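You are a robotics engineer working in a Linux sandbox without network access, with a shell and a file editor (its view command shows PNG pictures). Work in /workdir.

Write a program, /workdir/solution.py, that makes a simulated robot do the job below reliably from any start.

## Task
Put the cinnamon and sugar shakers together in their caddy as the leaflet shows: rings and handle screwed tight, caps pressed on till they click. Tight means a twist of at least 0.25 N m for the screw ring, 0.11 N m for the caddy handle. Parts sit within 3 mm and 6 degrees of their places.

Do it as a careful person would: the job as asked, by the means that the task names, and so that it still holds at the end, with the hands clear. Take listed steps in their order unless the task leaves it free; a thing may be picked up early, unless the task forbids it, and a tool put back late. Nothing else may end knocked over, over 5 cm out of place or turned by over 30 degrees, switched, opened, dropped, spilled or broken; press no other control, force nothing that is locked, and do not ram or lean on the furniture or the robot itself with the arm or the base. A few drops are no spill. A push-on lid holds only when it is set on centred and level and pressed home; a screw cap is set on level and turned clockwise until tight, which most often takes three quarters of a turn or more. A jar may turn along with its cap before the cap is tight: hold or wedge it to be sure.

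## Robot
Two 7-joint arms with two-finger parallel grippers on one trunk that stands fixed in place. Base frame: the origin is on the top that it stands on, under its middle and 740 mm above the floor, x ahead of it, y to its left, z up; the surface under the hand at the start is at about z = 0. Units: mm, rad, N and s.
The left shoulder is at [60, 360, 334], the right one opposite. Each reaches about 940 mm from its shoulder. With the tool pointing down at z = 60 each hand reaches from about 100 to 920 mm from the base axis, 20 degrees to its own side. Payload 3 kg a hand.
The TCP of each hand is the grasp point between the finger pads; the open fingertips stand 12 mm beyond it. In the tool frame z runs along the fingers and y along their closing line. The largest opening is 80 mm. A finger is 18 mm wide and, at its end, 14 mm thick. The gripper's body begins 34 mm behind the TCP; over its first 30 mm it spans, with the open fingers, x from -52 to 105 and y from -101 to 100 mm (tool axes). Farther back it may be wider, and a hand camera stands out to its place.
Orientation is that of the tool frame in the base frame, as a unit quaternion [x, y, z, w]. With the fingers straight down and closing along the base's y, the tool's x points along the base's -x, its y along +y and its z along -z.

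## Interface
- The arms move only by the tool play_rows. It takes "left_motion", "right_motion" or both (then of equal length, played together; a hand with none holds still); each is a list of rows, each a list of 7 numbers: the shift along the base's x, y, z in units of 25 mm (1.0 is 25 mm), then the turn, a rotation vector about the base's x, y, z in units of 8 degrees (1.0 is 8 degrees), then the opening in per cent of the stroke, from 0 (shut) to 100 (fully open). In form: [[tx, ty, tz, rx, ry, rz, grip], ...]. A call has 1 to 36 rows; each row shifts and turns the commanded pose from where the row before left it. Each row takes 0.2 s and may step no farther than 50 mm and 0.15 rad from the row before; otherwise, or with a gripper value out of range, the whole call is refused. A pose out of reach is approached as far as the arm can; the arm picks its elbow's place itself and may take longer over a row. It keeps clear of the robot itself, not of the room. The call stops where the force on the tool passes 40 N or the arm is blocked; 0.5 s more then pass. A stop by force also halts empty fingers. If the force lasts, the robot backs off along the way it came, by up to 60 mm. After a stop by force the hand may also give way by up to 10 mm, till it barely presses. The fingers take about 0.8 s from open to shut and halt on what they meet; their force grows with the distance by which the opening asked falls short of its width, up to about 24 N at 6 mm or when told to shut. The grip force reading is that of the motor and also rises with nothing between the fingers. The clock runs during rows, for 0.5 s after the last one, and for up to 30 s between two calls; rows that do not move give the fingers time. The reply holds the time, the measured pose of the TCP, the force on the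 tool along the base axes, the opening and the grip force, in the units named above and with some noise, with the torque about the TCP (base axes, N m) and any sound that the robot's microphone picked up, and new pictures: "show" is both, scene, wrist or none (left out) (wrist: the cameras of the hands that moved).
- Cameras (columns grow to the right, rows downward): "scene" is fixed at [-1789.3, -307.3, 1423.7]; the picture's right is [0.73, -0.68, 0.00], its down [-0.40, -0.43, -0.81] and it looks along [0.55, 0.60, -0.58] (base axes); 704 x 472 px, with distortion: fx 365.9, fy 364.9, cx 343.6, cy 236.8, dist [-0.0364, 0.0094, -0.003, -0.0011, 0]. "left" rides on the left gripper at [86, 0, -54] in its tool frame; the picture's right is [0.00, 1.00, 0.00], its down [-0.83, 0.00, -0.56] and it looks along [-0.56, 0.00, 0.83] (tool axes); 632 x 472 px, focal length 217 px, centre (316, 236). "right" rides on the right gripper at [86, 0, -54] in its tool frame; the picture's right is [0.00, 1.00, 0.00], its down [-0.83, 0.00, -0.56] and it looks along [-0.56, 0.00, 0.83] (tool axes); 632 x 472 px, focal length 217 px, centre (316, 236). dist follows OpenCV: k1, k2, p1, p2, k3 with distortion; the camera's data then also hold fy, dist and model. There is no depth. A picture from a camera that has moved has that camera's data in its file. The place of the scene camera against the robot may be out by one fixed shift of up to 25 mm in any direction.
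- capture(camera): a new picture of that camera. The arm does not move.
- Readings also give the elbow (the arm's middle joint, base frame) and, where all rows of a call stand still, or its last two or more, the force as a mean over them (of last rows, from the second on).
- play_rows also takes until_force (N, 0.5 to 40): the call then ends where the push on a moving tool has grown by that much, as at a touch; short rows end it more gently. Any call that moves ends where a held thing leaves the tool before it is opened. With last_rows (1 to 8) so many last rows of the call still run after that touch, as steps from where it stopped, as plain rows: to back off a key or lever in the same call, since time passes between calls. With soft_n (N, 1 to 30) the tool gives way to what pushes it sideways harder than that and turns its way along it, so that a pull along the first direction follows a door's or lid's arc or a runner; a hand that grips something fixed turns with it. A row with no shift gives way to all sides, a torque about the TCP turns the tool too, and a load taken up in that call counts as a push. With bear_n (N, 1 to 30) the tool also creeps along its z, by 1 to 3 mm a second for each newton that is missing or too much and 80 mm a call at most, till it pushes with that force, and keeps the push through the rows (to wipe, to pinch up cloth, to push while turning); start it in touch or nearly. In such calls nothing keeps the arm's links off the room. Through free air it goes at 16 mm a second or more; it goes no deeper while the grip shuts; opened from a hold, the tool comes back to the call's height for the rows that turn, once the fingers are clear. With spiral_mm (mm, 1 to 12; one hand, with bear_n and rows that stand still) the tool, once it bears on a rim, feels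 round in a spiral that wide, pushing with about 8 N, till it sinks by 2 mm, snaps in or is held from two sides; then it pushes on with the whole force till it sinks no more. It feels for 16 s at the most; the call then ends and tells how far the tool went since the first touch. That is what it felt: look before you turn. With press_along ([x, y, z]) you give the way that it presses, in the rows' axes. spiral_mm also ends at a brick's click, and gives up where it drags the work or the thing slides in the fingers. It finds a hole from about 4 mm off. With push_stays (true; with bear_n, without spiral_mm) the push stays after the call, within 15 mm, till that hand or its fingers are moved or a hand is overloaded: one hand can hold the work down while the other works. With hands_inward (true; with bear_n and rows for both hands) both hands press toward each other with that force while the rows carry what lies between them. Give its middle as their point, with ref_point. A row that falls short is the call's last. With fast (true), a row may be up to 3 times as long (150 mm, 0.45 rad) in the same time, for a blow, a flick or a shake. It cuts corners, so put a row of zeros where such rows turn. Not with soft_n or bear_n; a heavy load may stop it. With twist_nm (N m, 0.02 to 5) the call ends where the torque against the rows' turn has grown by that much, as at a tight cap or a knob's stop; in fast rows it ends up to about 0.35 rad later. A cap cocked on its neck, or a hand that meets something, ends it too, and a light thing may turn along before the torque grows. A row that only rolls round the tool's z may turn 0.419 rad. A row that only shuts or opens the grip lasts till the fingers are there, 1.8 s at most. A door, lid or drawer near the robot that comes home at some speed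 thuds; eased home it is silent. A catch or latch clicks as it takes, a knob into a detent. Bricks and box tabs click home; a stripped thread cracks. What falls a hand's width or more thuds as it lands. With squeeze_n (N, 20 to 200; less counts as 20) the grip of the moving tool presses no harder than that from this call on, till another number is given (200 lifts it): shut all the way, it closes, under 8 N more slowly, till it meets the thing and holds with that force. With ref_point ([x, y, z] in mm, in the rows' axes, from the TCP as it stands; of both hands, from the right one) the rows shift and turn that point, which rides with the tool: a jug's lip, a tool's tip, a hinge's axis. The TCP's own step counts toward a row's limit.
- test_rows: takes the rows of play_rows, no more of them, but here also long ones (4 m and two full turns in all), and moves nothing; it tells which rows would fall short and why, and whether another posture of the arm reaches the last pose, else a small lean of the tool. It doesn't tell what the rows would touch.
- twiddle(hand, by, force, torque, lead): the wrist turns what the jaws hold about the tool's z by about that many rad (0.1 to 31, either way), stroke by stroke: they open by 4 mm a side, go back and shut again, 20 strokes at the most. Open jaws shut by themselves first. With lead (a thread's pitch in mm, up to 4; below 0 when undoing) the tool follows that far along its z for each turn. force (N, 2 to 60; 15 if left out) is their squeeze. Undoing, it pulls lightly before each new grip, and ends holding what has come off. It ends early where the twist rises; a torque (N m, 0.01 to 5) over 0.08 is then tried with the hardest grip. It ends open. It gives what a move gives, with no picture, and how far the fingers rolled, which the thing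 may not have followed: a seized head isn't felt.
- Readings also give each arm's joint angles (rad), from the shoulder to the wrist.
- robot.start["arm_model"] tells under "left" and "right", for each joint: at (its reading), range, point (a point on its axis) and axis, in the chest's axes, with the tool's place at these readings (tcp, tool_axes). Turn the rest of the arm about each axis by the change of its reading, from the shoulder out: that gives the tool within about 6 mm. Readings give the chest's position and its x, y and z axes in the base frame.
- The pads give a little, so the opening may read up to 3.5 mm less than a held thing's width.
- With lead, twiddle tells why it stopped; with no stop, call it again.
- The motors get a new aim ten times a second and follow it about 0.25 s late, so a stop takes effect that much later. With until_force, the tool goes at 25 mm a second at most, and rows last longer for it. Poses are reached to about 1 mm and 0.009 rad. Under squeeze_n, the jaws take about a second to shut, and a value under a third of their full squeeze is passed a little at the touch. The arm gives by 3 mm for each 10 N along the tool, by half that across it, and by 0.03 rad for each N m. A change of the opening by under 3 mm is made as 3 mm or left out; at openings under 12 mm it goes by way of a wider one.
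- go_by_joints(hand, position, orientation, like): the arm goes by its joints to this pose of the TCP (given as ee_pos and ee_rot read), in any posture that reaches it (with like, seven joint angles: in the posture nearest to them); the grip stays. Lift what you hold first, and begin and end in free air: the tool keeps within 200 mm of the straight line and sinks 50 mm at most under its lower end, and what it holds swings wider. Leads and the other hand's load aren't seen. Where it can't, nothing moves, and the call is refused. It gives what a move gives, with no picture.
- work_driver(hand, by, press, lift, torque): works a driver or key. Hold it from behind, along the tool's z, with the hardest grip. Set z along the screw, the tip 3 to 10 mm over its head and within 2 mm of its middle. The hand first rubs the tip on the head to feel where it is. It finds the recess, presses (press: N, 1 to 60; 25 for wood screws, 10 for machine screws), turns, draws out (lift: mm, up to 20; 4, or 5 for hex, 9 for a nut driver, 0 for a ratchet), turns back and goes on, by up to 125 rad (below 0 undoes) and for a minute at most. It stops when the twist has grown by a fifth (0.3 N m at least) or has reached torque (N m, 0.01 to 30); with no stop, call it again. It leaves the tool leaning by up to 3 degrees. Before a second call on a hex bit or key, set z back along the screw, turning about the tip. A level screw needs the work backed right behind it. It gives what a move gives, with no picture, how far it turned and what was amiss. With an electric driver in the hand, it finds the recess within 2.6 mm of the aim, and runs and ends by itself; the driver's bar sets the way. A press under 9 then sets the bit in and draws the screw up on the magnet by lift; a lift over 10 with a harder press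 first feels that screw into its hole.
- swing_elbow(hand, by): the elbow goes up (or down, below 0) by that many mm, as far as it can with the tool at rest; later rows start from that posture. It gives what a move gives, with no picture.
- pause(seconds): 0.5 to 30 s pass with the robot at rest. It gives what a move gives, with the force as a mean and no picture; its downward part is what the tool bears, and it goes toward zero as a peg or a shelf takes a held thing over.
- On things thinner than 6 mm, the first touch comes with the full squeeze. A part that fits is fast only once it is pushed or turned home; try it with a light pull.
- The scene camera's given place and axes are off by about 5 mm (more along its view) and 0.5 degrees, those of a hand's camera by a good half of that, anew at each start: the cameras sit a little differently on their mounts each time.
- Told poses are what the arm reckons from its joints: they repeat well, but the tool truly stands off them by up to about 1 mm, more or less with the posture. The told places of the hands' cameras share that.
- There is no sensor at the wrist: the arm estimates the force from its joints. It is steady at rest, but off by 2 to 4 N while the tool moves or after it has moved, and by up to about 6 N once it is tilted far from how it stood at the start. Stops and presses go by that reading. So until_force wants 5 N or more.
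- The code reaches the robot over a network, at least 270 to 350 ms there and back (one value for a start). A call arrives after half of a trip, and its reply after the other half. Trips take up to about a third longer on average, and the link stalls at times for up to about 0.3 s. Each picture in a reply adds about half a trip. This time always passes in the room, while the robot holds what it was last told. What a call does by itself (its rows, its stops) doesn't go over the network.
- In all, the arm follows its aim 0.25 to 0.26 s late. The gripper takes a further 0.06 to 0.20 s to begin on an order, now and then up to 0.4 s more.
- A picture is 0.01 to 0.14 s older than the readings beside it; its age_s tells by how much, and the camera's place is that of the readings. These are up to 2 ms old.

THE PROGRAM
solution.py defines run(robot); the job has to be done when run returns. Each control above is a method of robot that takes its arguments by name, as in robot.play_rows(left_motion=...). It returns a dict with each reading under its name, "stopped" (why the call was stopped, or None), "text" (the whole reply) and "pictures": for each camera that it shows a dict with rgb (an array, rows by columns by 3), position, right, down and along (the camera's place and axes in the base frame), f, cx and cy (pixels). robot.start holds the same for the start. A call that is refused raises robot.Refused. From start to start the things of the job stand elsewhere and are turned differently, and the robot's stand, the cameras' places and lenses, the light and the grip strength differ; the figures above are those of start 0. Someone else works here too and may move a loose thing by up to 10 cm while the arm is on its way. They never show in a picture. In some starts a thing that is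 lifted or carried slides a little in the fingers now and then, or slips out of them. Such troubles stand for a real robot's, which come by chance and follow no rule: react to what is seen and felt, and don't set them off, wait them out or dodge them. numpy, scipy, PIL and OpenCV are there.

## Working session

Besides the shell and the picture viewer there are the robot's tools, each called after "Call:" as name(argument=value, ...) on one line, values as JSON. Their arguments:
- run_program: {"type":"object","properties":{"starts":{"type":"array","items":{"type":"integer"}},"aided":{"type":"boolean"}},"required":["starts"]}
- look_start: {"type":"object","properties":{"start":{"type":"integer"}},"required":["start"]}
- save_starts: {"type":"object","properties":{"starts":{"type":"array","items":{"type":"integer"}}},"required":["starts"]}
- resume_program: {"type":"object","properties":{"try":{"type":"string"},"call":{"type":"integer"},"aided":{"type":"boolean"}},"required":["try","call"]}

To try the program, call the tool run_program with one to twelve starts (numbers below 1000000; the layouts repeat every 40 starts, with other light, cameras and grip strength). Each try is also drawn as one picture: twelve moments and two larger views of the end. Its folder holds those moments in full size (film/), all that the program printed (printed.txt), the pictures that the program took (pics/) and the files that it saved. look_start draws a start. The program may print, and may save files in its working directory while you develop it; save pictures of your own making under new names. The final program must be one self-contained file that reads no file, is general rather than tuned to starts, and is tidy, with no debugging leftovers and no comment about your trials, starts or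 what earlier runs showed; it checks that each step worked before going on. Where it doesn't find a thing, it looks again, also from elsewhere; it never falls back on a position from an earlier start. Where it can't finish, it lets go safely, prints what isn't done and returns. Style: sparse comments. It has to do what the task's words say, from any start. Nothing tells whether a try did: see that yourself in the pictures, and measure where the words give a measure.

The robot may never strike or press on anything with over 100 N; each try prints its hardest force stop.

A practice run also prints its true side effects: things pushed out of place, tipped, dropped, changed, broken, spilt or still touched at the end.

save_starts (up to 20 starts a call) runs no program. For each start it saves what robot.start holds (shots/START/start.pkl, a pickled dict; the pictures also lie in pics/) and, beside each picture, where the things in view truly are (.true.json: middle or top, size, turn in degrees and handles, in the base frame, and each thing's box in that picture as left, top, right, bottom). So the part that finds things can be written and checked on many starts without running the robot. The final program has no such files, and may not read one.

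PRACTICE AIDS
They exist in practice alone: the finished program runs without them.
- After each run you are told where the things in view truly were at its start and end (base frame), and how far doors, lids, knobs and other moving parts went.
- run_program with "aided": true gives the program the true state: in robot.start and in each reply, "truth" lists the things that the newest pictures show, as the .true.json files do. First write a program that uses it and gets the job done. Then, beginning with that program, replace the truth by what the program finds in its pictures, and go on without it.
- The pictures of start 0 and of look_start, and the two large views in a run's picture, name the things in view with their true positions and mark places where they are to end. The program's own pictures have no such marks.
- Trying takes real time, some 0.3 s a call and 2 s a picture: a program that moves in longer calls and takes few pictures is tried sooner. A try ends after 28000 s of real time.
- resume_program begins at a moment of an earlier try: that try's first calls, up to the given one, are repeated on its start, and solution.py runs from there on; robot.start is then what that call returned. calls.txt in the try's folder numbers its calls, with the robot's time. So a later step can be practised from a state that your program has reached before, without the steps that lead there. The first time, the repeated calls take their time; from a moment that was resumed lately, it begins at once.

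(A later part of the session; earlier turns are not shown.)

```bash
cd /workdir && cat src/f_job.py
```

```text
# ---------------------------------------------------------------- the job

class Job(Looker):
    @staticmethod
    def seat(part, under):
        """The part as it is to stand on the other."""
        foot = np.r_[under.pos[:2], part.kind.seat]
        if part.kind is JAR:
            foot += (1 if part.name.startswith("sugar") else -1) * WELL_OFFSET * heading(under.yaw)
        return Thing(part.name, part.kind, foot, on=under)

    def goals(self, part, place, avoid):
        """Lists of ways to set the part down, the best first: in its place, stood up on the table, or as it lies."""
        direct = [[self.seat(part, place.on) if place.on else place]] if place else []
        if place and not part.pitch:
            return direct
        shapes = [part.righted(part.pos)] + [part] * bool(part.pitch)
        aside = [[replace(shape, pos=spot + shape.pos * UP) for spot in self.planner.free_spots(part, avoid)]
                 for shape in shapes]
        return direct + aside[1:] if part.kind is HANDLE else aside

    def approach(self, part, choices, failed):
        """Hover over the part in a stance from which it can be brought to one of the goals, the earlier lists first."""
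        for goals, planner in product(choices, (self.planner, self.planner.thorough())):
            for goal in goals if part.pitch else goals[:6 if planner is self.planner else 2]:
                for _, take, put in planner.useful_transfers(part, goal):
                    if sum(norm((take.pose - pose) * [1, 1, 1, 30, 30]) < 10 for pose in failed) > 1:
                        continue
                    way = planner.route(take, put, part, goal)
                    if (way and self.take_stance(take, backed(take.pose, 70.), jaw_widths(part)[1])
                            and take.hand.can_follow(take.pose, *way[:-1:len(way) // 10 + 1], way[-1], put.pose)):
                        return take, put, goal, way
        return None

    def bring(self, part, place=None, avoid=(), depth=0):
        """Take the part and set it in its place or, without one, aside. A fallen part is stood up first."""
        detours, failed = depth, []
        for _ in range(20):
            self.find_lost()
            choices, upright = self.goals(part, place, avoid), not part.pitch
            try:
                plan = self.approach(part, choices, failed)
                if not plan:
                    detours += 1
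                    if detours > 5 or not choices[0] or not self.make_way(part, choices[0][0], depth + 1):
                        break
                elif self.grasp(part, plan[0]) and self.deliver(part, *plan[1:]) and (upright or part.on):
                    return
            except Trouble as trouble:
                print(f"Trying again with the {part.name}: {trouble}")
                failed += [hand.load.taken if hand.load else hand.pose for hand in self.hands]
                self.recover()
        raise Trouble(f"the {part.name} could not be brought to its place")

    def make_way(self, part, goal, depth):
        """Do something about a part that cannot be brought to the goal from where it is; False if nothing helps."""
        if self.clear_for(part, goal, depth):
            return True
        if goal.on and part.kind is not HANDLE:
            self.bring(part, depth=depth)
            return True
        return not part.on and self.drag_out(part)

    def clear_for(self, part, goal, depth):
        """Move the loose parts aside that keep the hand from bringing this one to the goal."""
        bare = self.planner.without([t for t in self.planner.loose() if t is not part])
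        options = []
        for cost, take, put in bare.transfers(part, goal):
            poses = np.array([take.pose, put.pose, backed(take.pose, 40.)])
            points = placed(hand_points(jaw_widths(part)[1]), poses).reshape(-1, 3)
            in_way = self.planner.in_way(points, part)
            if in_way:
                options.append((cost + 6 * len(in_way), in_way, points))
        _, in_way, points = min(options, key=first_item, default=(0, [], None))
        for thing in in_way:
            self.bring(thing, avoid=np.vstack([points, goal.pos + goal.outline()]), depth=depth)
        return bool(in_way)

    def drag_out(self, part):
        """Slide a part out of a corner where no hand can take it properly."""
        for stance, end, opening in self.planner.thorough().drags(part):
            hand, expected = stance.hand, part.pos
            if self.take_stance(stance, backed(stance.pose, 70.), opening):
                if self.spot(hand, part) and norm(part.pos - expected) < 6:
                    self.reach_in(hand, moved(stance.pose, part.pos - expected))
                    hand.jaws(0)
                    hand.move(moved(end, part.pos - expected), step=5)
                    part.pos = (expected + hand.pose[:3] - stance.pose[:3]) * [1, 1, 0]
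                    self.let_go(hand, opening)
                    self.spot(hand, part)
                return True
        return False

    @staticmethod
    def reach_in(hand, pose):
        """Go the last stretch along the fingers, gently."""
        hand.travel(backed(pose, 45.))
        if (hand.move(pose, step=5, until_force=8) and hand.move(pose, step=2, until_force=8)
                and norm(hand.tcp - pose[:3]) > 2):
            raise Trouble("the fingers met something on their way")

    @staticmethod
    def close_on(hand, name, width):
        if abs(hand.jaws(0) + 1 - width) > 3.5:
            raise Trouble(f"the jaws missed the {name} and stand {hand.opening:.0f} mm apart")

    @staticmethod
    def let_go(hand, opening):
        hand.jaws(opening)
        hand.move(backed(hand.pose, 70.), step=18)

    def grasp(self, part, take):
        """Look once more, then close the jaws on the part; False if it has gone elsewhere."""
        hand, expected = take.hand, copy(part)
        if not self.spot(hand, part) or part.pitch != expected.pitch:
            return False
        width, opening = jaw_widths(part)
        shift = np.subtract(*[self.planner.grip_point(thing, take.pose[4]) for thing in (part, expected)])
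        turned = wrap(part.yaw - expected.yaw) if part.kind.block or part.lying else 0.
        pose = moved(take.pose, shift, turned)
        if (norm(shift) > 12 or abs(turned) > .15 or not self.planner.thorough().is_clear(
                take, [backed(pose, 70.), pose], opening, skip=self.planner.tower(part) + [part])):
            return False
        self.reach_in(hand, pose)
        self.close_on(hand, part.name, width)
        hand.settle(1)
        hand.load = Load.of(part, hand.pose)
        part.on = None
        return True

    @staticmethod
    def unload(hand, goal):
        """Note that the part has left the hand: into a seat, if it was over one, or else onto the table."""
        load, part, hand.load = hand.load, hand.load.part, None
        landed = load.landed(hand.pose)
        part.pos, part.yaw, part.pitch = landed.pos, landed.yaw, landed.pitch
        for place in (load.origin, goal):
            if place.on and norm((part.pos - place.pos)[:2]) < 15:
                part.pos, part.pitch, part.on = place.pos.copy(), 0., place.on

    def check_load(self, hand, goal):
        """Keep track of the part in hand, and make sure that it is still there."""
        part = hand.load.part
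        part.pos = hand.tcp + hand.tool @ hand.load.foot
        if hand.opening < .8 * jaw_widths(hand.load.origin)[0] - 2:
            self.unload(hand, goal)
            self.lost.append(part)
            raise Trouble("it slipped out of the fingers")

    def carry(self, hand, goal, *poses, step=24):
        stopped = hand.move(*poses, step=step, turn=.1)
        self.check_load(hand, goal)
        if stopped or norm(hand.tcp - poses[-1][:3]) > 15:
            raise Trouble(stopped or "the way is out of reach")

    def deliver(self, part, put, goal, way):
        """Carry the part along the way and set it down; True if it is then seen to stand there."""
        hand, under = put.hand, goal.on
        self.carry(hand, goal, np.r_[hand.pose[:2], way[0][2:]], step=10)
        self.carry(hand, goal, *way[1:])
        for _ in range(3):
            if under:
                part.pitch = 0.
                if not self.inspect(hand, under) or norm(self.seat(part, under).pos - goal.pos) > 15:
                    break
                goal = self.seat(part, under)
            if self.lower(hand, goal, put.pose):
                self.release(hand, goal)
                return self.spot(hand, part) and (not under or norm(part.pos - self.seat(part, under).pos) < 6)
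            self.carry(hand, goal, np.r_[hand.pose[:2], max(way[-1][2], hand.pose[2] + 20), hand.pose[3:]], step=12)
            self.carry(hand, goal, np.r_[way[-1][:2], hand.pose[2:]], step=12)
        self.lost.append(under)
        raise Trouble(f"it finds no seat on the {under.name}")

    @staticmethod
    def touch_down(hand, pose, enough):
        """Sink toward the pose till the load touches; twice, should it stop above that height."""
        for _ in range(2):
            if hand.tcp[2] > enough:
                hand.move(pose, step=1.6, until_force=6, free=False)
                log("touch", hand.tcp - pose[:3])

    def lower(self, hand, goal, stance_pose):
        """Lower the load until it touches; True if it is then in its seat."""
        kind, pose = goal.kind, hand.load.pose(goal.pos, *stance_pose[3:])
        entry = kind.entry if goal.on else 6
        above = np.r_[pose[:2], max(hand.pose[2], pose[2] + entry + 7), pose[3:]]
        self.carry(hand, goal, above, step=14)
        hand.settle(1)
        hand.move(above, moved(pose, (entry + 6) * UP), step=4, until_force=8, free=False)
        self.check_load(hand, goal)
        caught = pose[2] + min(entry / 2, 4.5)
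        pose[2] = min(pose[2], Load.of(hand.load.origin, hand.load.taken).pose(goal.pos, *pose[3:])[2])
        if goal.on and kind is HANDLE:
            return self.slip_over_stud(hand, goal, pose)
        self.touch_down(hand, moved(pose, -6 * UP), caught)
        self.check_load(hand, goal)
        if goal.on and hand.tcp[2] > caught:
            hand.still(3, bear_n=8, spiral_mm=4, press_along=[0, 0, -1])
            hand.settle(1)
            log("felt", hand.tcp - pose[:3])
            self.check_load(hand, goal)
        return not goal.on or pose[2] - 3 < hand.tcp[2] < caught

    def slip_over_stud(self, hand, goal, pose):
        """Feel for the stud's middle with the handle's foot; True once that has sunk over it.

        Each touch swings the handle a little in the jaws. So the stud's rim is felt for from the outside,
        with few touches, and afresh after a few misses: by leaning the handle and by shifting it, in turn.
        """
        def bears(place):
            seat = np.r_[place[:2], max(tops[-2:]) - HANDLE.entry + 1.7, place[3:]]
            over = moved(seat, 11 * UP)
            hand.move(np.r_[hand.pose[:2], over[2], hand.pose[3:]], over, step=5, turn=.04, free=False)
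            self.touch_down(hand, seat, seat[2] + 8)
            self.check_load(hand, goal)
            caught = hand.tcp[2] > seat[2] + 1.6
            tops.extend([hand.tcp[2]] if caught else [])
            log("tap", np.round([(place - pose)[4] * HANDLE.grip, (place - pose) @ shift], 1), caught)
            return caught

        def rim(middle, way):
            free = next((reach for reach in range(11, 32, 2) if not bears(middle + reach * way)), -12)
            return next((reach for reach in range(free - 2, -12, -2) if bears(middle + reach * way)), None)

        lean, shift = np.r_[0, 0, 0, 0, 1 / HANDLE.grip], np.r_[heading(pose[3] + np.pi / 2), 0, 0]
        middle, tops = pose, [pose[2] + HANDLE.entry]
        for way, across in [(lean, shift), (shift, lean)] * 4:
            ahead = rim(middle, way)
            behind = None if ahead is None else rim(middle + (ahead - 8) * way, -way)
            if behind is None:
                break
            middle = middle + (ahead - (8 + behind) / 2) * way
            log("chord", 8 + behind)
            if 4 < behind < 12 and not all(bears(middle + side * across) for side in (0, -1.3, 1.3)):
                self.ease_onto_thread(hand)
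                return True
        return False

    @staticmethod
    def ease_onto_thread(hand):
        """Let the handle hang by its knob between loose jaws and sink slowly, so that it neither drops nor binds."""
        hand.move(moved(hand.pose, 2 * UP), free=False)
        hand.jaws(HANDLE.width + 4.5)
        hand.move(moved(hand.pose, -6 * UP), step=.5, free=False)

    def release(self, hand, goal):
        part, opening = hand.load.part, jaw_widths(hand.load.origin)[1]
        self.unload(hand, goal)
        self.let_go(hand, opening)
        if part.kind.rests and not part.on and not part.pitch:
            self.unsure.add(part)

    def put_back(self, hand):
        """Return the part in hand to where it was taken from."""
        load, origin = hand.load, hand.load.origin
        start, end = moved(hand.pose, 30 * UP), moved(load.pose(origin.pos, *load.taken[3:]), (origin.lift + 10) * UP)
        way = self.planner.thorough().carry(Stance(hand, hand.pose, hand.q), start, end, end, load)
        self.carry(hand, origin, *(way or [start, raised(hand, start, 300)[0], raised(hand, end, 300)[0], end]))
        self.lower(hand, origin, load.taken)
        self.release(hand, origin)
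        self.spot(hand, load.part)

    def recover(self):
        """Set down whatever is held and draw the hands back, the one that lies flat last."""
        for hand in sorted(self.hands, key=lambda hand: hand.pose[4]):
            try:
                if hand.load:
                    return self.put_back(hand)
            except Trouble:
                if hand.load:
                    hand.move(moved(hand.pose, -hand.pose[2] * UP), step=4, until_force=6)
                    self.lost.append(hand.load.part)
                    return self.release(hand, hand.load.origin)
            if hand.pose[2] < 200:
                hand.jaws(max(hand.grip, hand.opening + 16))
                hand.move(moved(hand.pose, 70 * UP) if hand.pose[4] > 1.1 else backed(hand.pose, 70.), step=18)

    def persist(self, step, *things):
        for tries_left in (2, 1, 0):
            try:
                self.find_lost()
                return step(*things)
            except Trouble as trouble:
                if not tries_left:
                    raise
                print(f"Trying again: {trouble}")
                self.recover()

    def place_caddy(self):
        """Both hands need room round the shakers later; move the caddy while it is empty."""
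        caddy = self.things["caddy"]
        for _ in range(3):
            if self.planner.station_cost(caddy) + max(0, -caddy.pos[1] - 220) / 10 < 11:
                return
            stations = self.planner.stations(caddy)
            if not stations:
                return
            station, in_way = stations[0]
            outline = station.pos + 1.3 * station.outline()
            for thing in in_way:
                self.bring(thing, avoid=outline)
            self.bring(caddy, station)

    def hover(self, stances, part, opening):
        """Take the first of the stances that can be reached, short of the part; returns it, and its pose as seen from there."""
        for stance in stances[:12]:
            if self.take_stance(stance, backed(stance.pose, 70.), opening):
                expected = part.pos
                if not self.spot(stance.hand, part) or norm(part.pos - expected) > 12:
                    raise Trouble(f"the {part.name} is not where it was")
                return stance, moved(stance.pose, part.pos - expected)
        raise Trouble(f"no hand can get at the {part.name}")

    def run_down(self, ring):
        """Spin the ring down its thread with one hand, till the shaker turns along."""
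        runs = [run for planner in (self.planner, self.planner.thorough(YAW_STEP))
                for run in islice(planner.sweeps(ring, planner.tower(ring)), 5)]
        stance, start = self.hover([run[0] for run in runs], ring, 68.)
        hand, run = stance.hand, next(run for run in runs if run[0] is stance)
        window, turned = run[0].pose[3] - run[-1].pose[3], 0.
        self.reach_in(hand, start)
        while turned < rad(640):
            top = moved(start, -min(4.5, RING_PITCH * turned / (2 * np.pi)) * UP)
            hand.travel(top, turn=.145)
            self.close_on(hand, ring.name, RING.width)
            hand.move(moved(top, -1.5 * UP), moved(top, -(1.5 + RING_PITCH * window / (2 * np.pi)) * UP, -window),
                      twist_nm=.5, free=False)
            turned += max(top[3] - hand.pose[3], rad(30))
            log("stroke", np.degrees(top[3] - hand.pose[3]).round(), hand.read("ft_torque"))
            hand.jaws(68)
        self.let_go(hand, 68)
        ring.pos[2] = RING_HOME
        if not self.spot(hand, ring):
            raise Trouble("the ring does not sit on its shaker")

    def duets(self, jar, tower):
        """Ways to hold the shaker and turn its ring: as things stand, with loose parts moved aside, and close to things."""
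        yield from islice(self.planner.duets(jar, tower), 4)
        close = self.planner.thorough()
        for _, hold, run in islice(close.without(close.loose()).duets(jar, tower), 1):
            points = placed(hand_points(72.), np.array([s.pose for s in (hold, *run)])).reshape(-1, 3)
            for thing in self.planner.in_way(points):
                self.bring(thing, avoid=points)
        yield from islice(close.duets(jar, tower), 10)

    def tighten(self, ring):
        """Hold the shaker with one hand and turn its ring tight with the other."""
        tower = self.planner.tower(ring)
        jar = next(t for t in tower if t.kind is JAR)
        for _, hold, run in self.duets(jar, tower):
            holder, turner = hold.hand, run[0].hand
            if not self.take_stance(hold, moved(hold.pose, 70 * UP), 76.):
                continue
            if holder.move(hold.pose, step=5, until_force=9):
                holder.move(hold.pose, step=3, until_force=9)
            if (norm(holder.tcp - hold.pose[:3]) < 3
                    and self.take_stance(run[0], backed(run[0].pose, 70.), 70., tower, hold)):
                break
            holder.travel(moved(holder.pose, 70 * UP), step=18)
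        else:
            raise Trouble("no room for both hands at the shaker")
        if turner.move(run[0].pose, step=5, until_force=9):
            turner.move(run[0].pose, step=3, until_force=9)
        self.close_on(holder, jar.name, JAR.width)
        tight = self.twist(ring, holder, turner, run)
        holder.jaws(76)
        turner.travel(backed(turner.pose, 70.), step=18)
        self.withdraw(turner, hold)
        self.park(turner)
        holder.travel(moved(holder.pose, 70 * UP), step=18)
        if not tight:
            raise Trouble("the ring does not come tight")

    def twist(self, ring, holder, turner, run):
        """Turn stroke by stroke; True once both arms have borne the twist of a tight ring."""
        def strain():
            return np.array([-holder.read("ft_torque")[2], turner.read("ft_torque")[2]])

        proof = 0
        for _ in range(50):
            turner.travel(run[0].pose)
            self.close_on(turner, ring.name, RING.width)
            slack, twists = strain(), [-1, -1, -1]
            stopped = turner.move(run[-1].pose, turn=.02, twist_nm=.4, free=False)
            log("turn", np.degrees(run[0].pose[3] - turner.pose[3]).round(1), strain() - slack, bool(stopped))
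            while stopped and turner.pose[3] > run[-1].pose[3] and max(twists[:-2]) - .03 < twists[-1] < .5:
                turner.move(moved(turner.pose, yaw=-rad(1.2)), free=False)
                twists.append((strain() - slack).mean())
                log("more", strain() - slack)
            borne = strain()
            turner.jaws(68)
            borne -= strain()
            log("released", borne)
            proof += int(borne.min() > .25 and borne.mean() > .3) + int(borne.min() > .32 and borne.mean() > .38)
            if proof > 1:
                return True
        return False

    def upright_stances(self, point, opening, skip):
        stances = [stance for hand in self.hands for stance in self.planner.stances(hand, point, [0], opening, skip)]
        return sorted(stances, key=lambda s: s.cost + abs(s.q[6] + .8) + 3 * (s.hand.pose[2] > 300))

    def press(self, cap):
        """Push the cap home with the closed fingertips."""
        stance, pose = self.hover(self.upright_stances(cap.pos + 28 * UP, 0., self.planner.tower(cap)), cap, 60.)
        hand = stance.hand
        hand.jaws(0)
        hand.travel(moved(pose, 9 * UP), step=18)
        hand.move(moved(pose, -5 * UP), step=1.6, until_force=6, free=False)
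        for depth in (6, 3, 3, 2):
            stopped = hand.move(moved(hand.pose, -depth * UP), step=1.5, free=False)
            log("press", hand.tcp, hand.read("wrist_force"), [h.heard_click for h in self.hands])
            if stopped or any(h.heard_click for h in self.hands):
                break
        hand.travel(moved(pose, 70 * UP), step=18)
        hand.jaws(60)
        if not (self.spot(hand, cap) and any(h.heard_click for h in self.hands)):
            raise Trouble(f"the {cap.name} has not clicked")

    def screw_handle(self, handle):
        """Run the handle down, then turn it tight while pressing the caddy onto the table."""
        stance, pose = self.hover(self.upright_stances(handle.pos + KNOB_HEIGHT * UP, 48., [handle]), handle, 48.)
        hand = stance.hand
        self.reach_in(hand, pose)
        any(hand.twiddle(by=30, force=15, torque=.14, lead=HANDLE_PITCH) for _ in range(3))
        handle.pos[2], proof = HANDLE_HOME, 0
        for _ in range(8):
            hand.travel(np.r_[handle.pos + KNOB_HEIGHT * UP, pose[3:]])
            self.close_on(hand, handle.name, KNOB_WIDTH)
            hand.move(moved(hand.pose, -5 * UP), free=False)
            slack = hand.read("ft_torque")[2]
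            for _ in range(5):
                if hand.read("ft_torque")[2] - slack < .3:
                    hand.move(moved(hand.pose, yaw=-rad(4)), free=False)
                    log("more", hand.read("ft_torque")[2] - slack, hand.read("wrist_force"))
            borne = hand.read("ft_torque")[2]
            hand.jaws(48)
            log("released", borne - hand.read("ft_torque")[2])
            proof += borne - hand.read("ft_torque")[2] > .2
            if proof > 1:
                break
        self.let_go(hand, 48)
        if not self.spot(hand, handle) or proof < 2:
            raise Trouble("the handle does not come tight")

    def assemble(self):
        self.survey()
        self.persist(self.place_caddy)
        things, caddy = self.things, self.things["caddy"]
        tops = [caddy, caddy]
        for kind, names in PARTS.items():
            for side, name in enumerate(names):
                part = things[name]
                for hand in self.hands:
                    hand.heard_click = False
                self.bring(part, self.seat(part, tops[side]))
                tops[side] = part
                if kind is RING:
                    self.persist(self.run_down, part)
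                elif kind is CAP:
                    self.persist(self.press, part)
            if kind is RING:
                for ring in tops:
                    self.persist(self.tighten, ring)
        self.bring(things["handle"], self.seat(things["handle"], caddy))
        self.persist(self.screw_handle, things["handle"])


def run(robot):
    job = Job(robot)
    try:
        job.assemble()
        print("The shakers stand assembled in their caddy.")
    except Trouble as trouble:
        print(f"Not finished: {trouble}")
        with suppress(Trouble):
            job.recover()
    for hand in job.hands:
        with suppress(Trouble):
            job.park(hand)
```

```bash
cd /workdir && cat src/a_base.py src/c_hand.py
```

```text
"""Assemble the cinnamon and sugar shakers in their caddy, using two arms and their wrist cameras.

Lengths are in mm and angles in rad. A pose is [x, y, z, yaw, tilt]: the jaws always close along
a level line, and a positive tilt swings the fingers from straight down toward the camera's side.
"""
from collections import Counter
from contextlib import suppress
from copy import copy
from dataclasses import dataclass, replace
from functools import lru_cache
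from itertools import chain, islice, product
from operator import itemgetter

import cv2
import numpy as np
from scipy.spatial.transform import Rotation

rad = np.radians
norm = np.linalg.norm
first_item = itemgetter(0)
UP = np.array([0., 0., 1.])


class Trouble(Exception):
    """A step did not work out."""


def spin(axis, angle):
    return Rotation.from_rotvec(np.multiply.outer(angle, axis)).as_matrix()


def axes(pose):
    return spin(UP, pose[..., 3]) @ spin((0., 1., 0.), pose[..., 4]) @ np.diag([-1., 1., -1.])


def moved(pose, shift=(0, 0, 0), yaw=0.):
    out = np.array(pose, float)
    out[..., :3] += shift
    out[..., 3] += yaw
    return out


def spaced(goals, step, turn):
    """Poses at most a step and a turn apart that lead from the first goal through the others."""
    poses = []
    for start, goal in zip(goals, goals[1:]):
        count = max(1, np.ceil(norm(goal[:3] - start[:3]) / step), np.ceil(norm(goal[3:] - start[3:]) / turn))
        poses += list(np.linspace(start, goal, int(count) + 1)[1:])
    return np.array(poses)


def heading(angle):
    return np.stack([np.cos(angle), np.sin(angle), np.zeros_like(angle)], -1)


def wrap(angle):
    return (angle + np.pi) % (2 * np.pi) - np.pi


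def circle(radius, z, count=16):
    return radius * heading(np.arange(count) * 2 * np.pi / count) + z * UP


# ---------------------------------------------------------------- the things

@dataclass(frozen=True)
class Kind:
    stack: tuple = ()   # solid discs (radius, from z, to z) above its foot
    block: tuple = ()   # half length, half width and height, if it is a block
    rims: tuple = ()    # sharp circles (radius, z, x)
    bands: tuple = ()   # finer circles, which tell its ends apart when it lies on its side
    rests: tuple = ()   # pitches in degrees at which it may lie after a fall
    grip: float = 0     # height at which it is held
    width: float = 0    # opening of the jaws on it
    opening: float = 0  # opening of the jaws round it
    sag: float = 4      # how far it may slide down in the jaws and still be held firmly
    seat: float = 0     # height of its foot once it is set in its place
    entry: float = 0    # how far above that it can catch

    @property
    def height(self):
        return (self.block or self.stack[-1])[2]


WELL_OFFSET, WELL_RADIUS, STUD_TOP = 45., 26.5, 38.
RING_HOME, RING_PITCH = 78.5, 3.
RIGHTING = rad(82)
HANDLE_STOWED, HANDLE_HOME, HANDLE_PITCH = 5., 25.5, 1.25
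KNOB_HEIGHT, KNOB_WIDTH = 131., 28.
JAR = Kind(((25, 0, 70), (24, 70, 82)), rims=((24, 82, 0), (21.2, 82, 0), (25, 0, 0)),
           bands=((25, 20, 0), (25, 24, 0), (25, 61, 0), (25, 66, 0)),
           rests=(90, 180), grip=60, width=50, opening=67, sag=22, seat=8, entry=18)
SIEVE = Kind(((21, 0, 6), (24, 6, 8), (18.3, 8, 21.5), (16.6, 21.5, 23)),
             rims=((24, 8, 0), (18.3, 21.5, 0), (16.6, 23.2, 0), (18.4, 8, 0), (20.8, 0, 0), (23.9, 6, 0)),
             rests=(113, 180), grip=21, width=36, opening=56, seat=84, entry=6)
RING = Kind(((27.8, 0, 15),), rims=((27.8, 15, 0), (19.4, 14.7, 0), (27.6, 0, 0), (24.6, 0, 0)),
            rests=(90, 180), grip=14.5, width=56, opening=73, seat=83, entry=24)
CAP = Kind(((22, 0, 16),), rims=((21.9, 15.7, 0), (22, 0, 0), (19, 0, 0)), bands=((22, 12.5, 0),),
           rests=(90, 180), grip=14.5, width=44, opening=61, seat=96, entry=11)
HANDLE = Kind(((6, 0, 18), (4.6, 18, 123), (13.8, 123, 140.3), (9, 140.3, 143)),
              rims=((13.7, 140.3, 0), (13.6, 123, 0)),
              rests=(76, 86.5, 100), grip=112, width=9.5, opening=45, seat=30, entry=8)
HOLDER = Kind(block=(25, 25, 30), rims=((10, 30, 0),))
CADDY = Kind(block=(82, 38, 26), rims=((WELL_RADIUS, 26, -WELL_OFFSET), (WELL_RADIUS, 26, WELL_OFFSET)),
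             grip=24, width=37, opening=54)


@lru_cache
def sharp_edges(kind, lying):
    """Points on the rims and corners, and the tangents there."""
    points, tangents = [np.empty((0, 3))], [np.empty((0, 3))]
    for radius, z, x in kind.rims + kind.bands * lying:
        points.append(circle(radius, z, 48) + [x, 0, 0])
        tangents.append(np.roll(circle(1, 0, 48), -12, axis=0))
    if kind.block:
        corners = np.array([[-1, -1, 1], [1, -1, 1], [1, 1, 1], [-1, 1, 1]]) * kind.block
        for corner, following in zip(corners, np.roll(corners, 1, axis=0)):
            for end in (following, corner * [1, 1, 0]):
                length = norm(end - corner)
                points.append(np.linspace(corner, end, int(length / 4))[1:-1])
                tangents.append(0 * points[-1] + (end - corner) / length)
    return np.vstack(points), np.vstack(tangents)


@dataclass(eq=False)
class Thing:
    """Its pos is the middle of its foot; its pitch leans its axis from upright toward its yaw."""
    name: str
    kind: Kind
    pos: np.ndarray
    yaw: float = 0.
    pitch: float = 0.
    on: "Thing" = None

    @property
    def frame(self):
        cos, sin, up, out = np.cos(self.yaw), np.sin(self.yaw), np.cos(self.pitch), np.sin(self.pitch)
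        return np.array([[cos * up, -sin, cos * out], [sin * up, cos, sin * out], [-out, 0, up]])

    @property
    def axis(self):
        return self.frame[:, 2]

    @property
    def middle(self):
        return self.pos + self.axis * self.kind.height / 2

    @property
    def base(self):
        return self if self.on is None else self.on.base

    @property
    def lying(self):
        return bool(0 < self.pitch < np.pi)

    @property
    def lift(self):
        """How far it has to rise before it may move sideways."""
        return 14 + self.kind.sag + (0 if self.on is None else 25 if self.on.kind is HOLDER else self.kind.entry)

    def laid(self, point, pitch):
        """A copy that rests on the table at that pitch, with its middle over the point."""
        thing = Thing(self.name, self.kind, 0 * UP, self.yaw, pitch)
        thing.pos = np.r_[(point - thing.middle)[:2], -thing.outline()[:, 2].min()]
        return thing

    def settled(self):
        """A copy that has come to rest on the table."""
        return self.laid(self.middle, min(rad([0, *self.kind.rests]), key=lambda rest: abs(rest - self.pitch)))

    def righted(self, point):
        """A copy over the point that is as near to upright as one turn of the wrist gets it."""
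        return self.laid(point, max(0., self.pitch - RIGHTING))

    def prisms(self):
        """Rows of x, y, yaw, half length, half width, rounding, top, taper."""
        rows, axis = [], self.axis
        up, out = abs(axis[2]), np.hypot(*axis[:2])
        for radius, low, high in self.kind.stack:
            (x, y, z), half = self.pos + axis * (low + high) / 2, (high - low) / 2
            rows.append((x, y, self.yaw, half * out, radius * (1 - up), radius * up, z + half * up + radius * out, 0))
        if self.kind.block:
            rows.append((*self.pos[:2], self.yaw, *self.kind.block[:2], 0, self.kind.block[2], 0))
        if self.kind is CADDY:
            rows.append((*self.pos[:2], 0, 0, 0, 3, STUD_TOP, 0))
        return rows

    def outline(self):
        """Points on its skin, from its foot, in the base's axes."""
        if self.kind.block:
            return np.mgrid[-1:1:13j, -1:1:7j, 0:1:2j].reshape(3, -1).T * self.kind.block @ self.frame.T
        return np.vstack([circle(radius, z, 12) for radius, low, high in self.kind.stack
                          for z in np.linspace(low, high, int(high - low) // 25 + 2)]) @ self.frame.T

    def edges(self, eye):
        """Points and tangents of its sharp edges and of its contours as seen from the eye, in its own frame."""
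        points, tangents = ([part] for part in sharp_edges(self.kind, self.lying))
        x, y, _ = (eye - self.pos) @ self.frame
        for radius, low, high in self.kind.stack:
            if np.hypot(x, y) > 1.5 * radius:
                for side in np.array([-1, 1]) * np.arccos(radius / np.hypot(x, y)):
                    points.append(radius * heading(np.arctan2(y, x) + side) + np.outer(np.arange(low + 3, high - 2, 4), UP))
                    tangents.append(0 * points[-1] + UP)
        points, tangents = np.vstack(points), np.vstack(tangents)
        if self.kind is HANDLE and not self.pitch:
            sharp = (points[:, 2] < 140) | ((points[:, :2] * ([x, y] - points[:, :2])).sum(1) < 0)
            return points[sharp], tangents[sharp]
        return points, tangents

    def hides(self, points, eye):
        """Which of the points it hides from the eye."""
        start, ray = (points - self.pos) @ self.frame, (eye - points) @ self.frame + 1e-9
        hidden = np.zeros(len(points), bool)
        for radius, low, high in self.kind.stack:
            enter, leave = np.sort((np.array([[low + .3], [high - .3]]) - start[:, 2]) / ray[:, 2], axis=0).clip(0, 1)
            nearest = np.clip(-(start * ray)[:, :2].sum(1) / (ray ** 2)[:, :2].sum(1), enter, leave)
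            hidden |= (leave > enter) & (norm((start + nearest[:, None] * ray)[:, :2], axis=1) < radius - .3)
        if self.kind.block:
            high = np.array(self.kind.block) - .3
            enter, leave = np.sort([(high * [-1, -1, 0] - start) / ray, (high - start) / ray], axis=0).clip(0, 1)
            hidden |= leave.min(1) > enter.max(1)
        return hidden

    def rests_on(self, other):
        return self.on is not None and (self.on is other or self.on.rests_on(other))


def prism_gap(points, prisms):
    gap = np.full(points.shape[:-1], np.inf, np.float32)
    px, py, pz = np.moveaxis(points.astype(np.float32), -1, 0)
    for x, y, yaw, length, width, rounding, top, taper in np.float32(prisms):
        cos, sin = np.cos(yaw), np.sin(yaw)
        u = np.abs((px - x) * cos + (py - y) * sin) - length + taper * np.minimum(pz, top)
        v = np.abs((py - y) * cos - (px - x) * sin) - width
        side = np.hypot(np.maximum(u, 0), np.maximum(v, 0)) + np.minimum(np.maximum(u, v), 0) - rounding
        above = pz - top
        gap = np.minimum(gap, np.hypot(np.maximum(side, 0), np.maximum(above, 0))
                         + np.minimum(np.maximum(side, above), 0))
    return gap


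class Room:
    """What the hands have to keep clear of."""
    CORNER, SHAPE, CELL = np.array([-60., -800., 0.]), (360, 900), 2.
    CHART = CORNER + CELL * np.moveaxis(np.indices((*SHAPE, 1))[..., 0], 0, -1)
    CLUTTER_EDGE, CLUTTER_TOP = 14, 42

    def __init__(self):
        self.things = {}
        self.wall = 610.
        self.stand = [(0, 0, 0, 0, 0, 50, 62, 0), (0, 0, 0, 0, 0, 32, 92, 0), (-18, 0, 0, 88, 22, 4.5, 111, 0),
                      (-82, 0, 0, 0, 0, 30, 128, 0), (-5, 0, 0, 0, 0, 24, 900, 0)]
        for y in (-360, 360):
            self.stand += [(60, y, 0, 0, 0, 74, 50, 0), (60, y, 0, 0, 0, 62, 390, 0), (-10, y, 0, 80, 95, 0, 70, 0)]
        self.leaflets, self.sheets = [], []
        self.clutter = np.full(self.SHAPE, 1e3)

    @property
    def fixed(self):
        """The wall ahead, the side wall as near as it may be, the robot's stand and the leaflets."""
        return [(self.wall + 200, 0, 0, 200, 2000, 0, 2000, 0), (0, -1090, 0, 2000, 200, 0, 2000, 0),
                *self.stand, *self.leaflets]

    @classmethod
    def window(cls, point, radius):
        """The part of the chart round a point."""
        middle = ((point - cls.CORNER)[:2] / cls.CELL).clip(0, cls.SHAPE).astype(int)
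        return tuple(slice(max(0, at - int(radius / cls.CELL)), at + int(radius / cls.CELL)) for at in middle)

    def add_leaflet(self, foot, yaw):
        x, y, _ = foot + 137 * heading(yaw)
        self.leaflets.append((x, y, yaw, 139, 212, 0, 267, .51))
        corners = np.array([[depth, side, z] for depth, z in ((0, 0), (137, 265), (274, 0)) for side in (-210, 210)])
        self.sheets.append(foot + corners @ spin(UP, yaw).T)

    def mark_clutter(self, bare):
        """Whatever is neither bare table nor known is kept clear of as well, as a heap that is low at its edge."""
        unknown = (bare < .25) & (prism_gap(self.CHART, self.fixed) > 45)
        unknown = cv2.morphologyEx(np.uint8(unknown), cv2.MORPH_OPEN, np.ones((4, 4), np.uint8))
        outside, inside = (cv2.distanceTransform(part, cv2.DIST_L2, 5) for part in (1 - unknown, unknown))
        self.clutter = self.CELL * (outside - inside)

    def gap(self, points, skip=()):
        """Distance of each point from the nearest obstacle, the table aside."""
        prisms = [row for t in self.things.values() if t not in skip for row in t.prisms()]
        cell = np.clip(((points - self.CORNER)[..., :2] / self.CELL + .5).astype(int), 0, np.array(self.SHAPE) - 1)
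        beside = self.clutter[cell[..., 0], cell[..., 1]]
        above = points[..., 2] - np.clip(-beside, self.CLUTTER_EDGE, self.CLUTTER_TOP)
        clutter = np.hypot(np.maximum(beside, 0), np.maximum(above, 0))
        return np.minimum(prism_gap(points, self.fixed + prisms), clutter)


# ---------------------------------------------------------------- the robot's shape

HAND_BOXES = np.array([
    [[-21, -103, -100], [21, 103, -34]], [[-33, -38, -112], [33, 38, -75]],
    [[-55, -17, -82], [-20, 17, -43]], [[75, -14, -80], [109, 14, -47]],
    [[25, -14, -100], [80, 14, -68]], [[-25, -95, -160], [25, 95, -112]]], float)


def finger_points(opening):
    z = np.array([12, 4, -4, -12, -20, -28.])
    outer = np.interp(z, [-25, 0, 12], [30, 16, 14])
    one = np.vstack([np.c_[x + 0 * z, opening / 2 + share * outer, z] for x in (-9, 9) for share in (0, .5, 1)])
    return np.stack([one, one * [1, -1, 1]])


@lru_cache
def hand_points(opening):
    skin = [finger_points(opening).reshape(-1, 3)]
    for low, high in HAND_BOXES:
        ticks = [np.linspace(a, b, int(np.ceil((b - a) / 19)) + 1) for a, b in zip(low, high)]
        grid = np.stack(np.meshgrid(*ticks), -1).reshape(-1, 3)
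        skin.append(grid[((grid == low) | (grid == high)).any(1)])
    return np.vstack(skin)


def placed(points, poses):
    """Points of the tool's frame, in the base's, for each pose."""
    return points @ np.swapaxes(axes(poses), -1, -2) + poses[..., None, :3]


def ball_gap(points, centres, radii):
    return (norm(points[..., :, None, :] - centres[..., None, :, :], axis=-1) - radii).min(-1)


class Arm:
    RADII = np.array([75, 65, 65, 65, 72, 62, 60, 58, 50, 60, 58, 56, 50, 56, 50.])
    UPPER, LOWER = slice(0, 4), slice(4, None)

    def __init__(self, start, side):
        model = start["arm_model"][side]
        chest, origin = np.array(start["chest axes"]).T, np.array(start["chest position"])
        self.at = np.array(model["at"])
        self.low, self.high = np.array(model["range"]).T
        self.points = np.array(model["point"]) @ chest.T + origin
        self.joints = np.array(model["axis"]) @ chest.T
        self.joints /= norm(self.joints, axis=1, keepdims=True)
        self.tcp = chest @ model["tcp"] + origin
        self.tool = Rotation.from_matrix(chest @ np.array(model["tool_axes"]).T).as_matrix()
        self.base = self.points[0] * [1, 1, 0]
        self.sense = np.sign(self.joints[0, 2])

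    def bearing(self, point):
        return np.arctan2(point[..., 1] - self.base[1], point[..., 0] - self.base[0])

    def forward(self, q):
        rot, shift = np.tile(np.eye(3), (len(q), 1, 1)), np.zeros((len(q), 3))
        points, joints = [], []
        for i in range(7):
            points.append(rot @ self.points[i] + shift)
            joints.append(rot @ self.joints[i])
            rot = rot @ spin(self.joints[i], q[:, i] - self.at[i])
            shift = points[-1] - rot @ self.points[i]
        return rot @ self.tcp + shift, rot @ self.tool, np.stack(points, 1), np.stack(joints, 1)

    def solve(self, poses, q=None, steps=45):
        """Joint angles for the poses, and which of them are reached well inside the joints' ranges."""
        want = axes(poses)
        if q is None:
            bearing = self.bearing(poses[:, :3] - 150 * want[:, :, 2])
            q = np.tile([0, 0, 0, 2.1, 0, 1.1, 0.], (len(poses), 1))
            q[:, 0], q[:, 6] = self.sense * bearing, self.sense * (bearing - poses[:, 3])
        middle, half = (self.low + self.high) / 2, (self.high - self.low) / 2
        for step in range(steps):
            tcp, tool, points, joints = self.forward(q)
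            error = np.c_[(poses[:, :3] - tcp) / 400, Rotation.from_matrix(want @ tool.swapaxes(1, 2)).as_rotvec()]
            jac_t = np.concatenate([np.cross(joints, tcp[:, None] - points) / 400, joints], 2)
            jac = jac_t.swapaxes(1, 2)
            ease = (-.25 * ((q - middle) / half) ** 7 * (step < steps - 8))[..., None]
            change = (jac_t @ np.linalg.solve(jac @ jac_t + 1e-3 * np.eye(6), error[..., None] - jac @ ease)
                      + ease)[..., 0]
            q = np.clip(q + change / np.maximum(1, np.abs(change).max(1, keepdims=True) / .4), self.low, self.high)
        inside = np.minimum(q - self.low, self.high - q) > [.15, .1, .15, .05, .15, .15, .3]
        return q, (norm(error, axis=1) < .004) & inside.all(1) & (q[:, 3] > .65)

    def balls(self, q):
        """Centres of the spheres that wrap the links."""
        tcp, tool, points, joints = self.forward(q)
        shoulder, upper, elbow, wrist = (points[:, i] for i in (1, 2, 3, 5))
        centres = [shoulder + (upper - shoulder) * k for k in (0, .3, .6, .9)]
        centres += [elbow + (wrist - elbow) * k for k in (0, .25, .5, .75)]
        inward = self.sense * joints[:, 5]
        centres += [centres[-1] + 58 * inward, *(wrist + aside * inward for aside in (-18, 30, 78))]
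        centres += [tcp - back * tool[:, :, 2] for back in (248, 207, 150)]
        return np.stack(centres, 1)


# ---------------------------------------------------------------- moving a hand

class Hand:
    """One arm and its gripper. Rows are relative, so the commanded pose is kept track of here."""

    def __init__(self, robot, side, readings):
        self.robot, self.side, self.readings = robot, side, readings
        self.arm = Arm(readings, side)
        self.mount = np.zeros(6)
        self.grip = 80.
        self.load = None
        self.heard_click = False
        self.barred = []
        self.take_bearings()

    def read(self, what):
        return np.array(self.readings[f"{self.side}_{what}"], float)

    @property
    def q(self):
        return self.read("joint angles")

    @property
    def tcp(self):
        return self.read("ee_pos")

    @property
    def opening(self):
        return float(self.read("opening"))

    @property
    def tool(self):
        return Rotation.from_quat(self.read("ee_rot")).as_matrix()

    def take_bearings(self):
        """Take the pose from the readings; the wrist's joint tells how far round the yaw has gone."""
        self.pose = np.r_[self.tcp, self.arm.bearing(self.tcp) - self.arm.sense * self.q[6], 0]
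        self.settle(1)

    def settle(self, share):
        """Draw the commanded pose toward the measured one."""
        if share == 1:
            self.aim = self.tool
        else:
            off = Rotation.from_matrix(self.tool @ self.aim.T).as_rotvec()
            self.aim = Rotation.from_rotvec(share * off).as_matrix() @ self.aim
        across = self.aim[:, 1]
        yaw = self.pose[3] + wrap(np.arctan2(-across[0], across[1]) - self.pose[3])
        tilt = np.arctan2(-self.aim[:, 2] @ heading(yaw), -self.aim[2, 2])
        self.pose = np.r_[self.pose[:3] + share * (self.tcp - self.pose[:3]), yaw, tilt]

    def rows(self, poses):
        shifts = np.diff(np.vstack([self.pose[:3], poses[:, :3]]), axis=0)
        tools = np.concatenate([self.aim[None], axes(poses)])
        turns = Rotation.from_matrix(tools[1:] @ tools[:-1].swapaxes(1, 2)).as_rotvec()
        return np.c_[shifts / 25, turns / rad(8), np.full(len(poses), self.grip / .8)].tolist()

    def play(self, rows, **options):
        try:
            reply = self.robot.play_rows(**{f"{self.side}_motion": rows}, **options)
        except self.robot.Refused as refusal:
            raise Trouble(refusal) from None
        self.readings.update(reply)
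        self.heard_click |= any(line.startswith("heard") and ("snap" in line or "click" in line)
                                for line in reply["text"].splitlines())
        return reply

    def still(self, count, **options):
        return self.play([[0] * 6 + [self.grip / .8]] * count, **options)

    def move(self, *goals, step=40., turn=.12, free=True, **options):
        """Go through the goals; returns why the robot stopped short, or None."""
        poses = spaced([self.pose, *goals], step, turn)
        for part in np.array_split(poses, -(-len(poses) // 36)):
            stopped = self.play(self.rows(part), **options)["stopped"]
            if stopped:
                self.pose = part[norm((part - np.r_[self.tcp, 0, 0])[:, :3], axis=1).argmin()].copy()
                self.settle(1)
                if "outside" in stopped and not free:
                    raise Trouble(stopped)
                return stopped
            self.pose, self.aim = part[-1].copy(), axes(part[-1])
            if free:
                self.settle(.3 if norm(self.tcp - self.pose[:3]) < 2.5 else 1)
        return None

    def travel(self, *goals, **options):
        """A move through free air, which must arrive."""
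        stopped = self.move(*goals, **options)
        if stopped or norm(self.tcp - goals[-1][:3]) > 15:
            raise Trouble(f"the {self.side} hand did not arrive: {stopped or 'out of reach'}")

    def can_follow(self, *goals):
        poses = spaced([self.pose, *goals], 150., .8)
        reply = self.robot.test_rows(**{f"{self.side}_motion": self.rows(poses)})
        return "fall short" not in reply["text"]

    def by_joints(self, pose, q):
        """False if the hand does not get there; a goal short of which it was once stopped is not tried again."""
        if any(norm(pose[:3] - goal) < 50 for goal in self.barred):
            return False
        try:
            reply = self.robot.go_by_joints(hand=self.side, position=pose[:3].tolist(), like=q.tolist(),
                                            orientation=Rotation.from_matrix(axes(pose)).as_quat().tolist())
        except self.robot.Refused:
            return False
        self.readings.update(reply)
        self.pose = pose.copy()
        self.settle(1)
        if reply["stopped"]:
            self.barred.append(pose[:3])
            self.rise_and_level()
        return not reply["stopped"]

    def rise_and_level(self):
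        """Bring the jaws' line back to level after a stop that left it aslant."""
        roll = Rotation.from_matrix(axes(self.pose) @ self.aim.T).as_rotvec()
        self.play([[0, 0, .2, *roll / 16 / rad(8), self.grip / .8]] * 16)
        self.take_bearings()

    def jaws(self, opening):
        self.grip = float(np.clip(opening, 0, 80))
        self.still(1)
        return self.opening

    def twiddle(self, **options):
        reply = self.robot.twiddle(hand=self.side, **options)
        self.readings.update(reply)
        self.take_bearings()
        log("twiddle", self.tcp, self.q, self.opening, [l for l in reply["text"].splitlines() if not l.startswith(("left_", "right_", "chest", "head", "time"))])
        return reply["stopped"]

    def look(self):
        reply = self.robot.capture(camera=self.side)
        self.readings.update(reply)
        return View(reply["pictures"][self.side], self)
```

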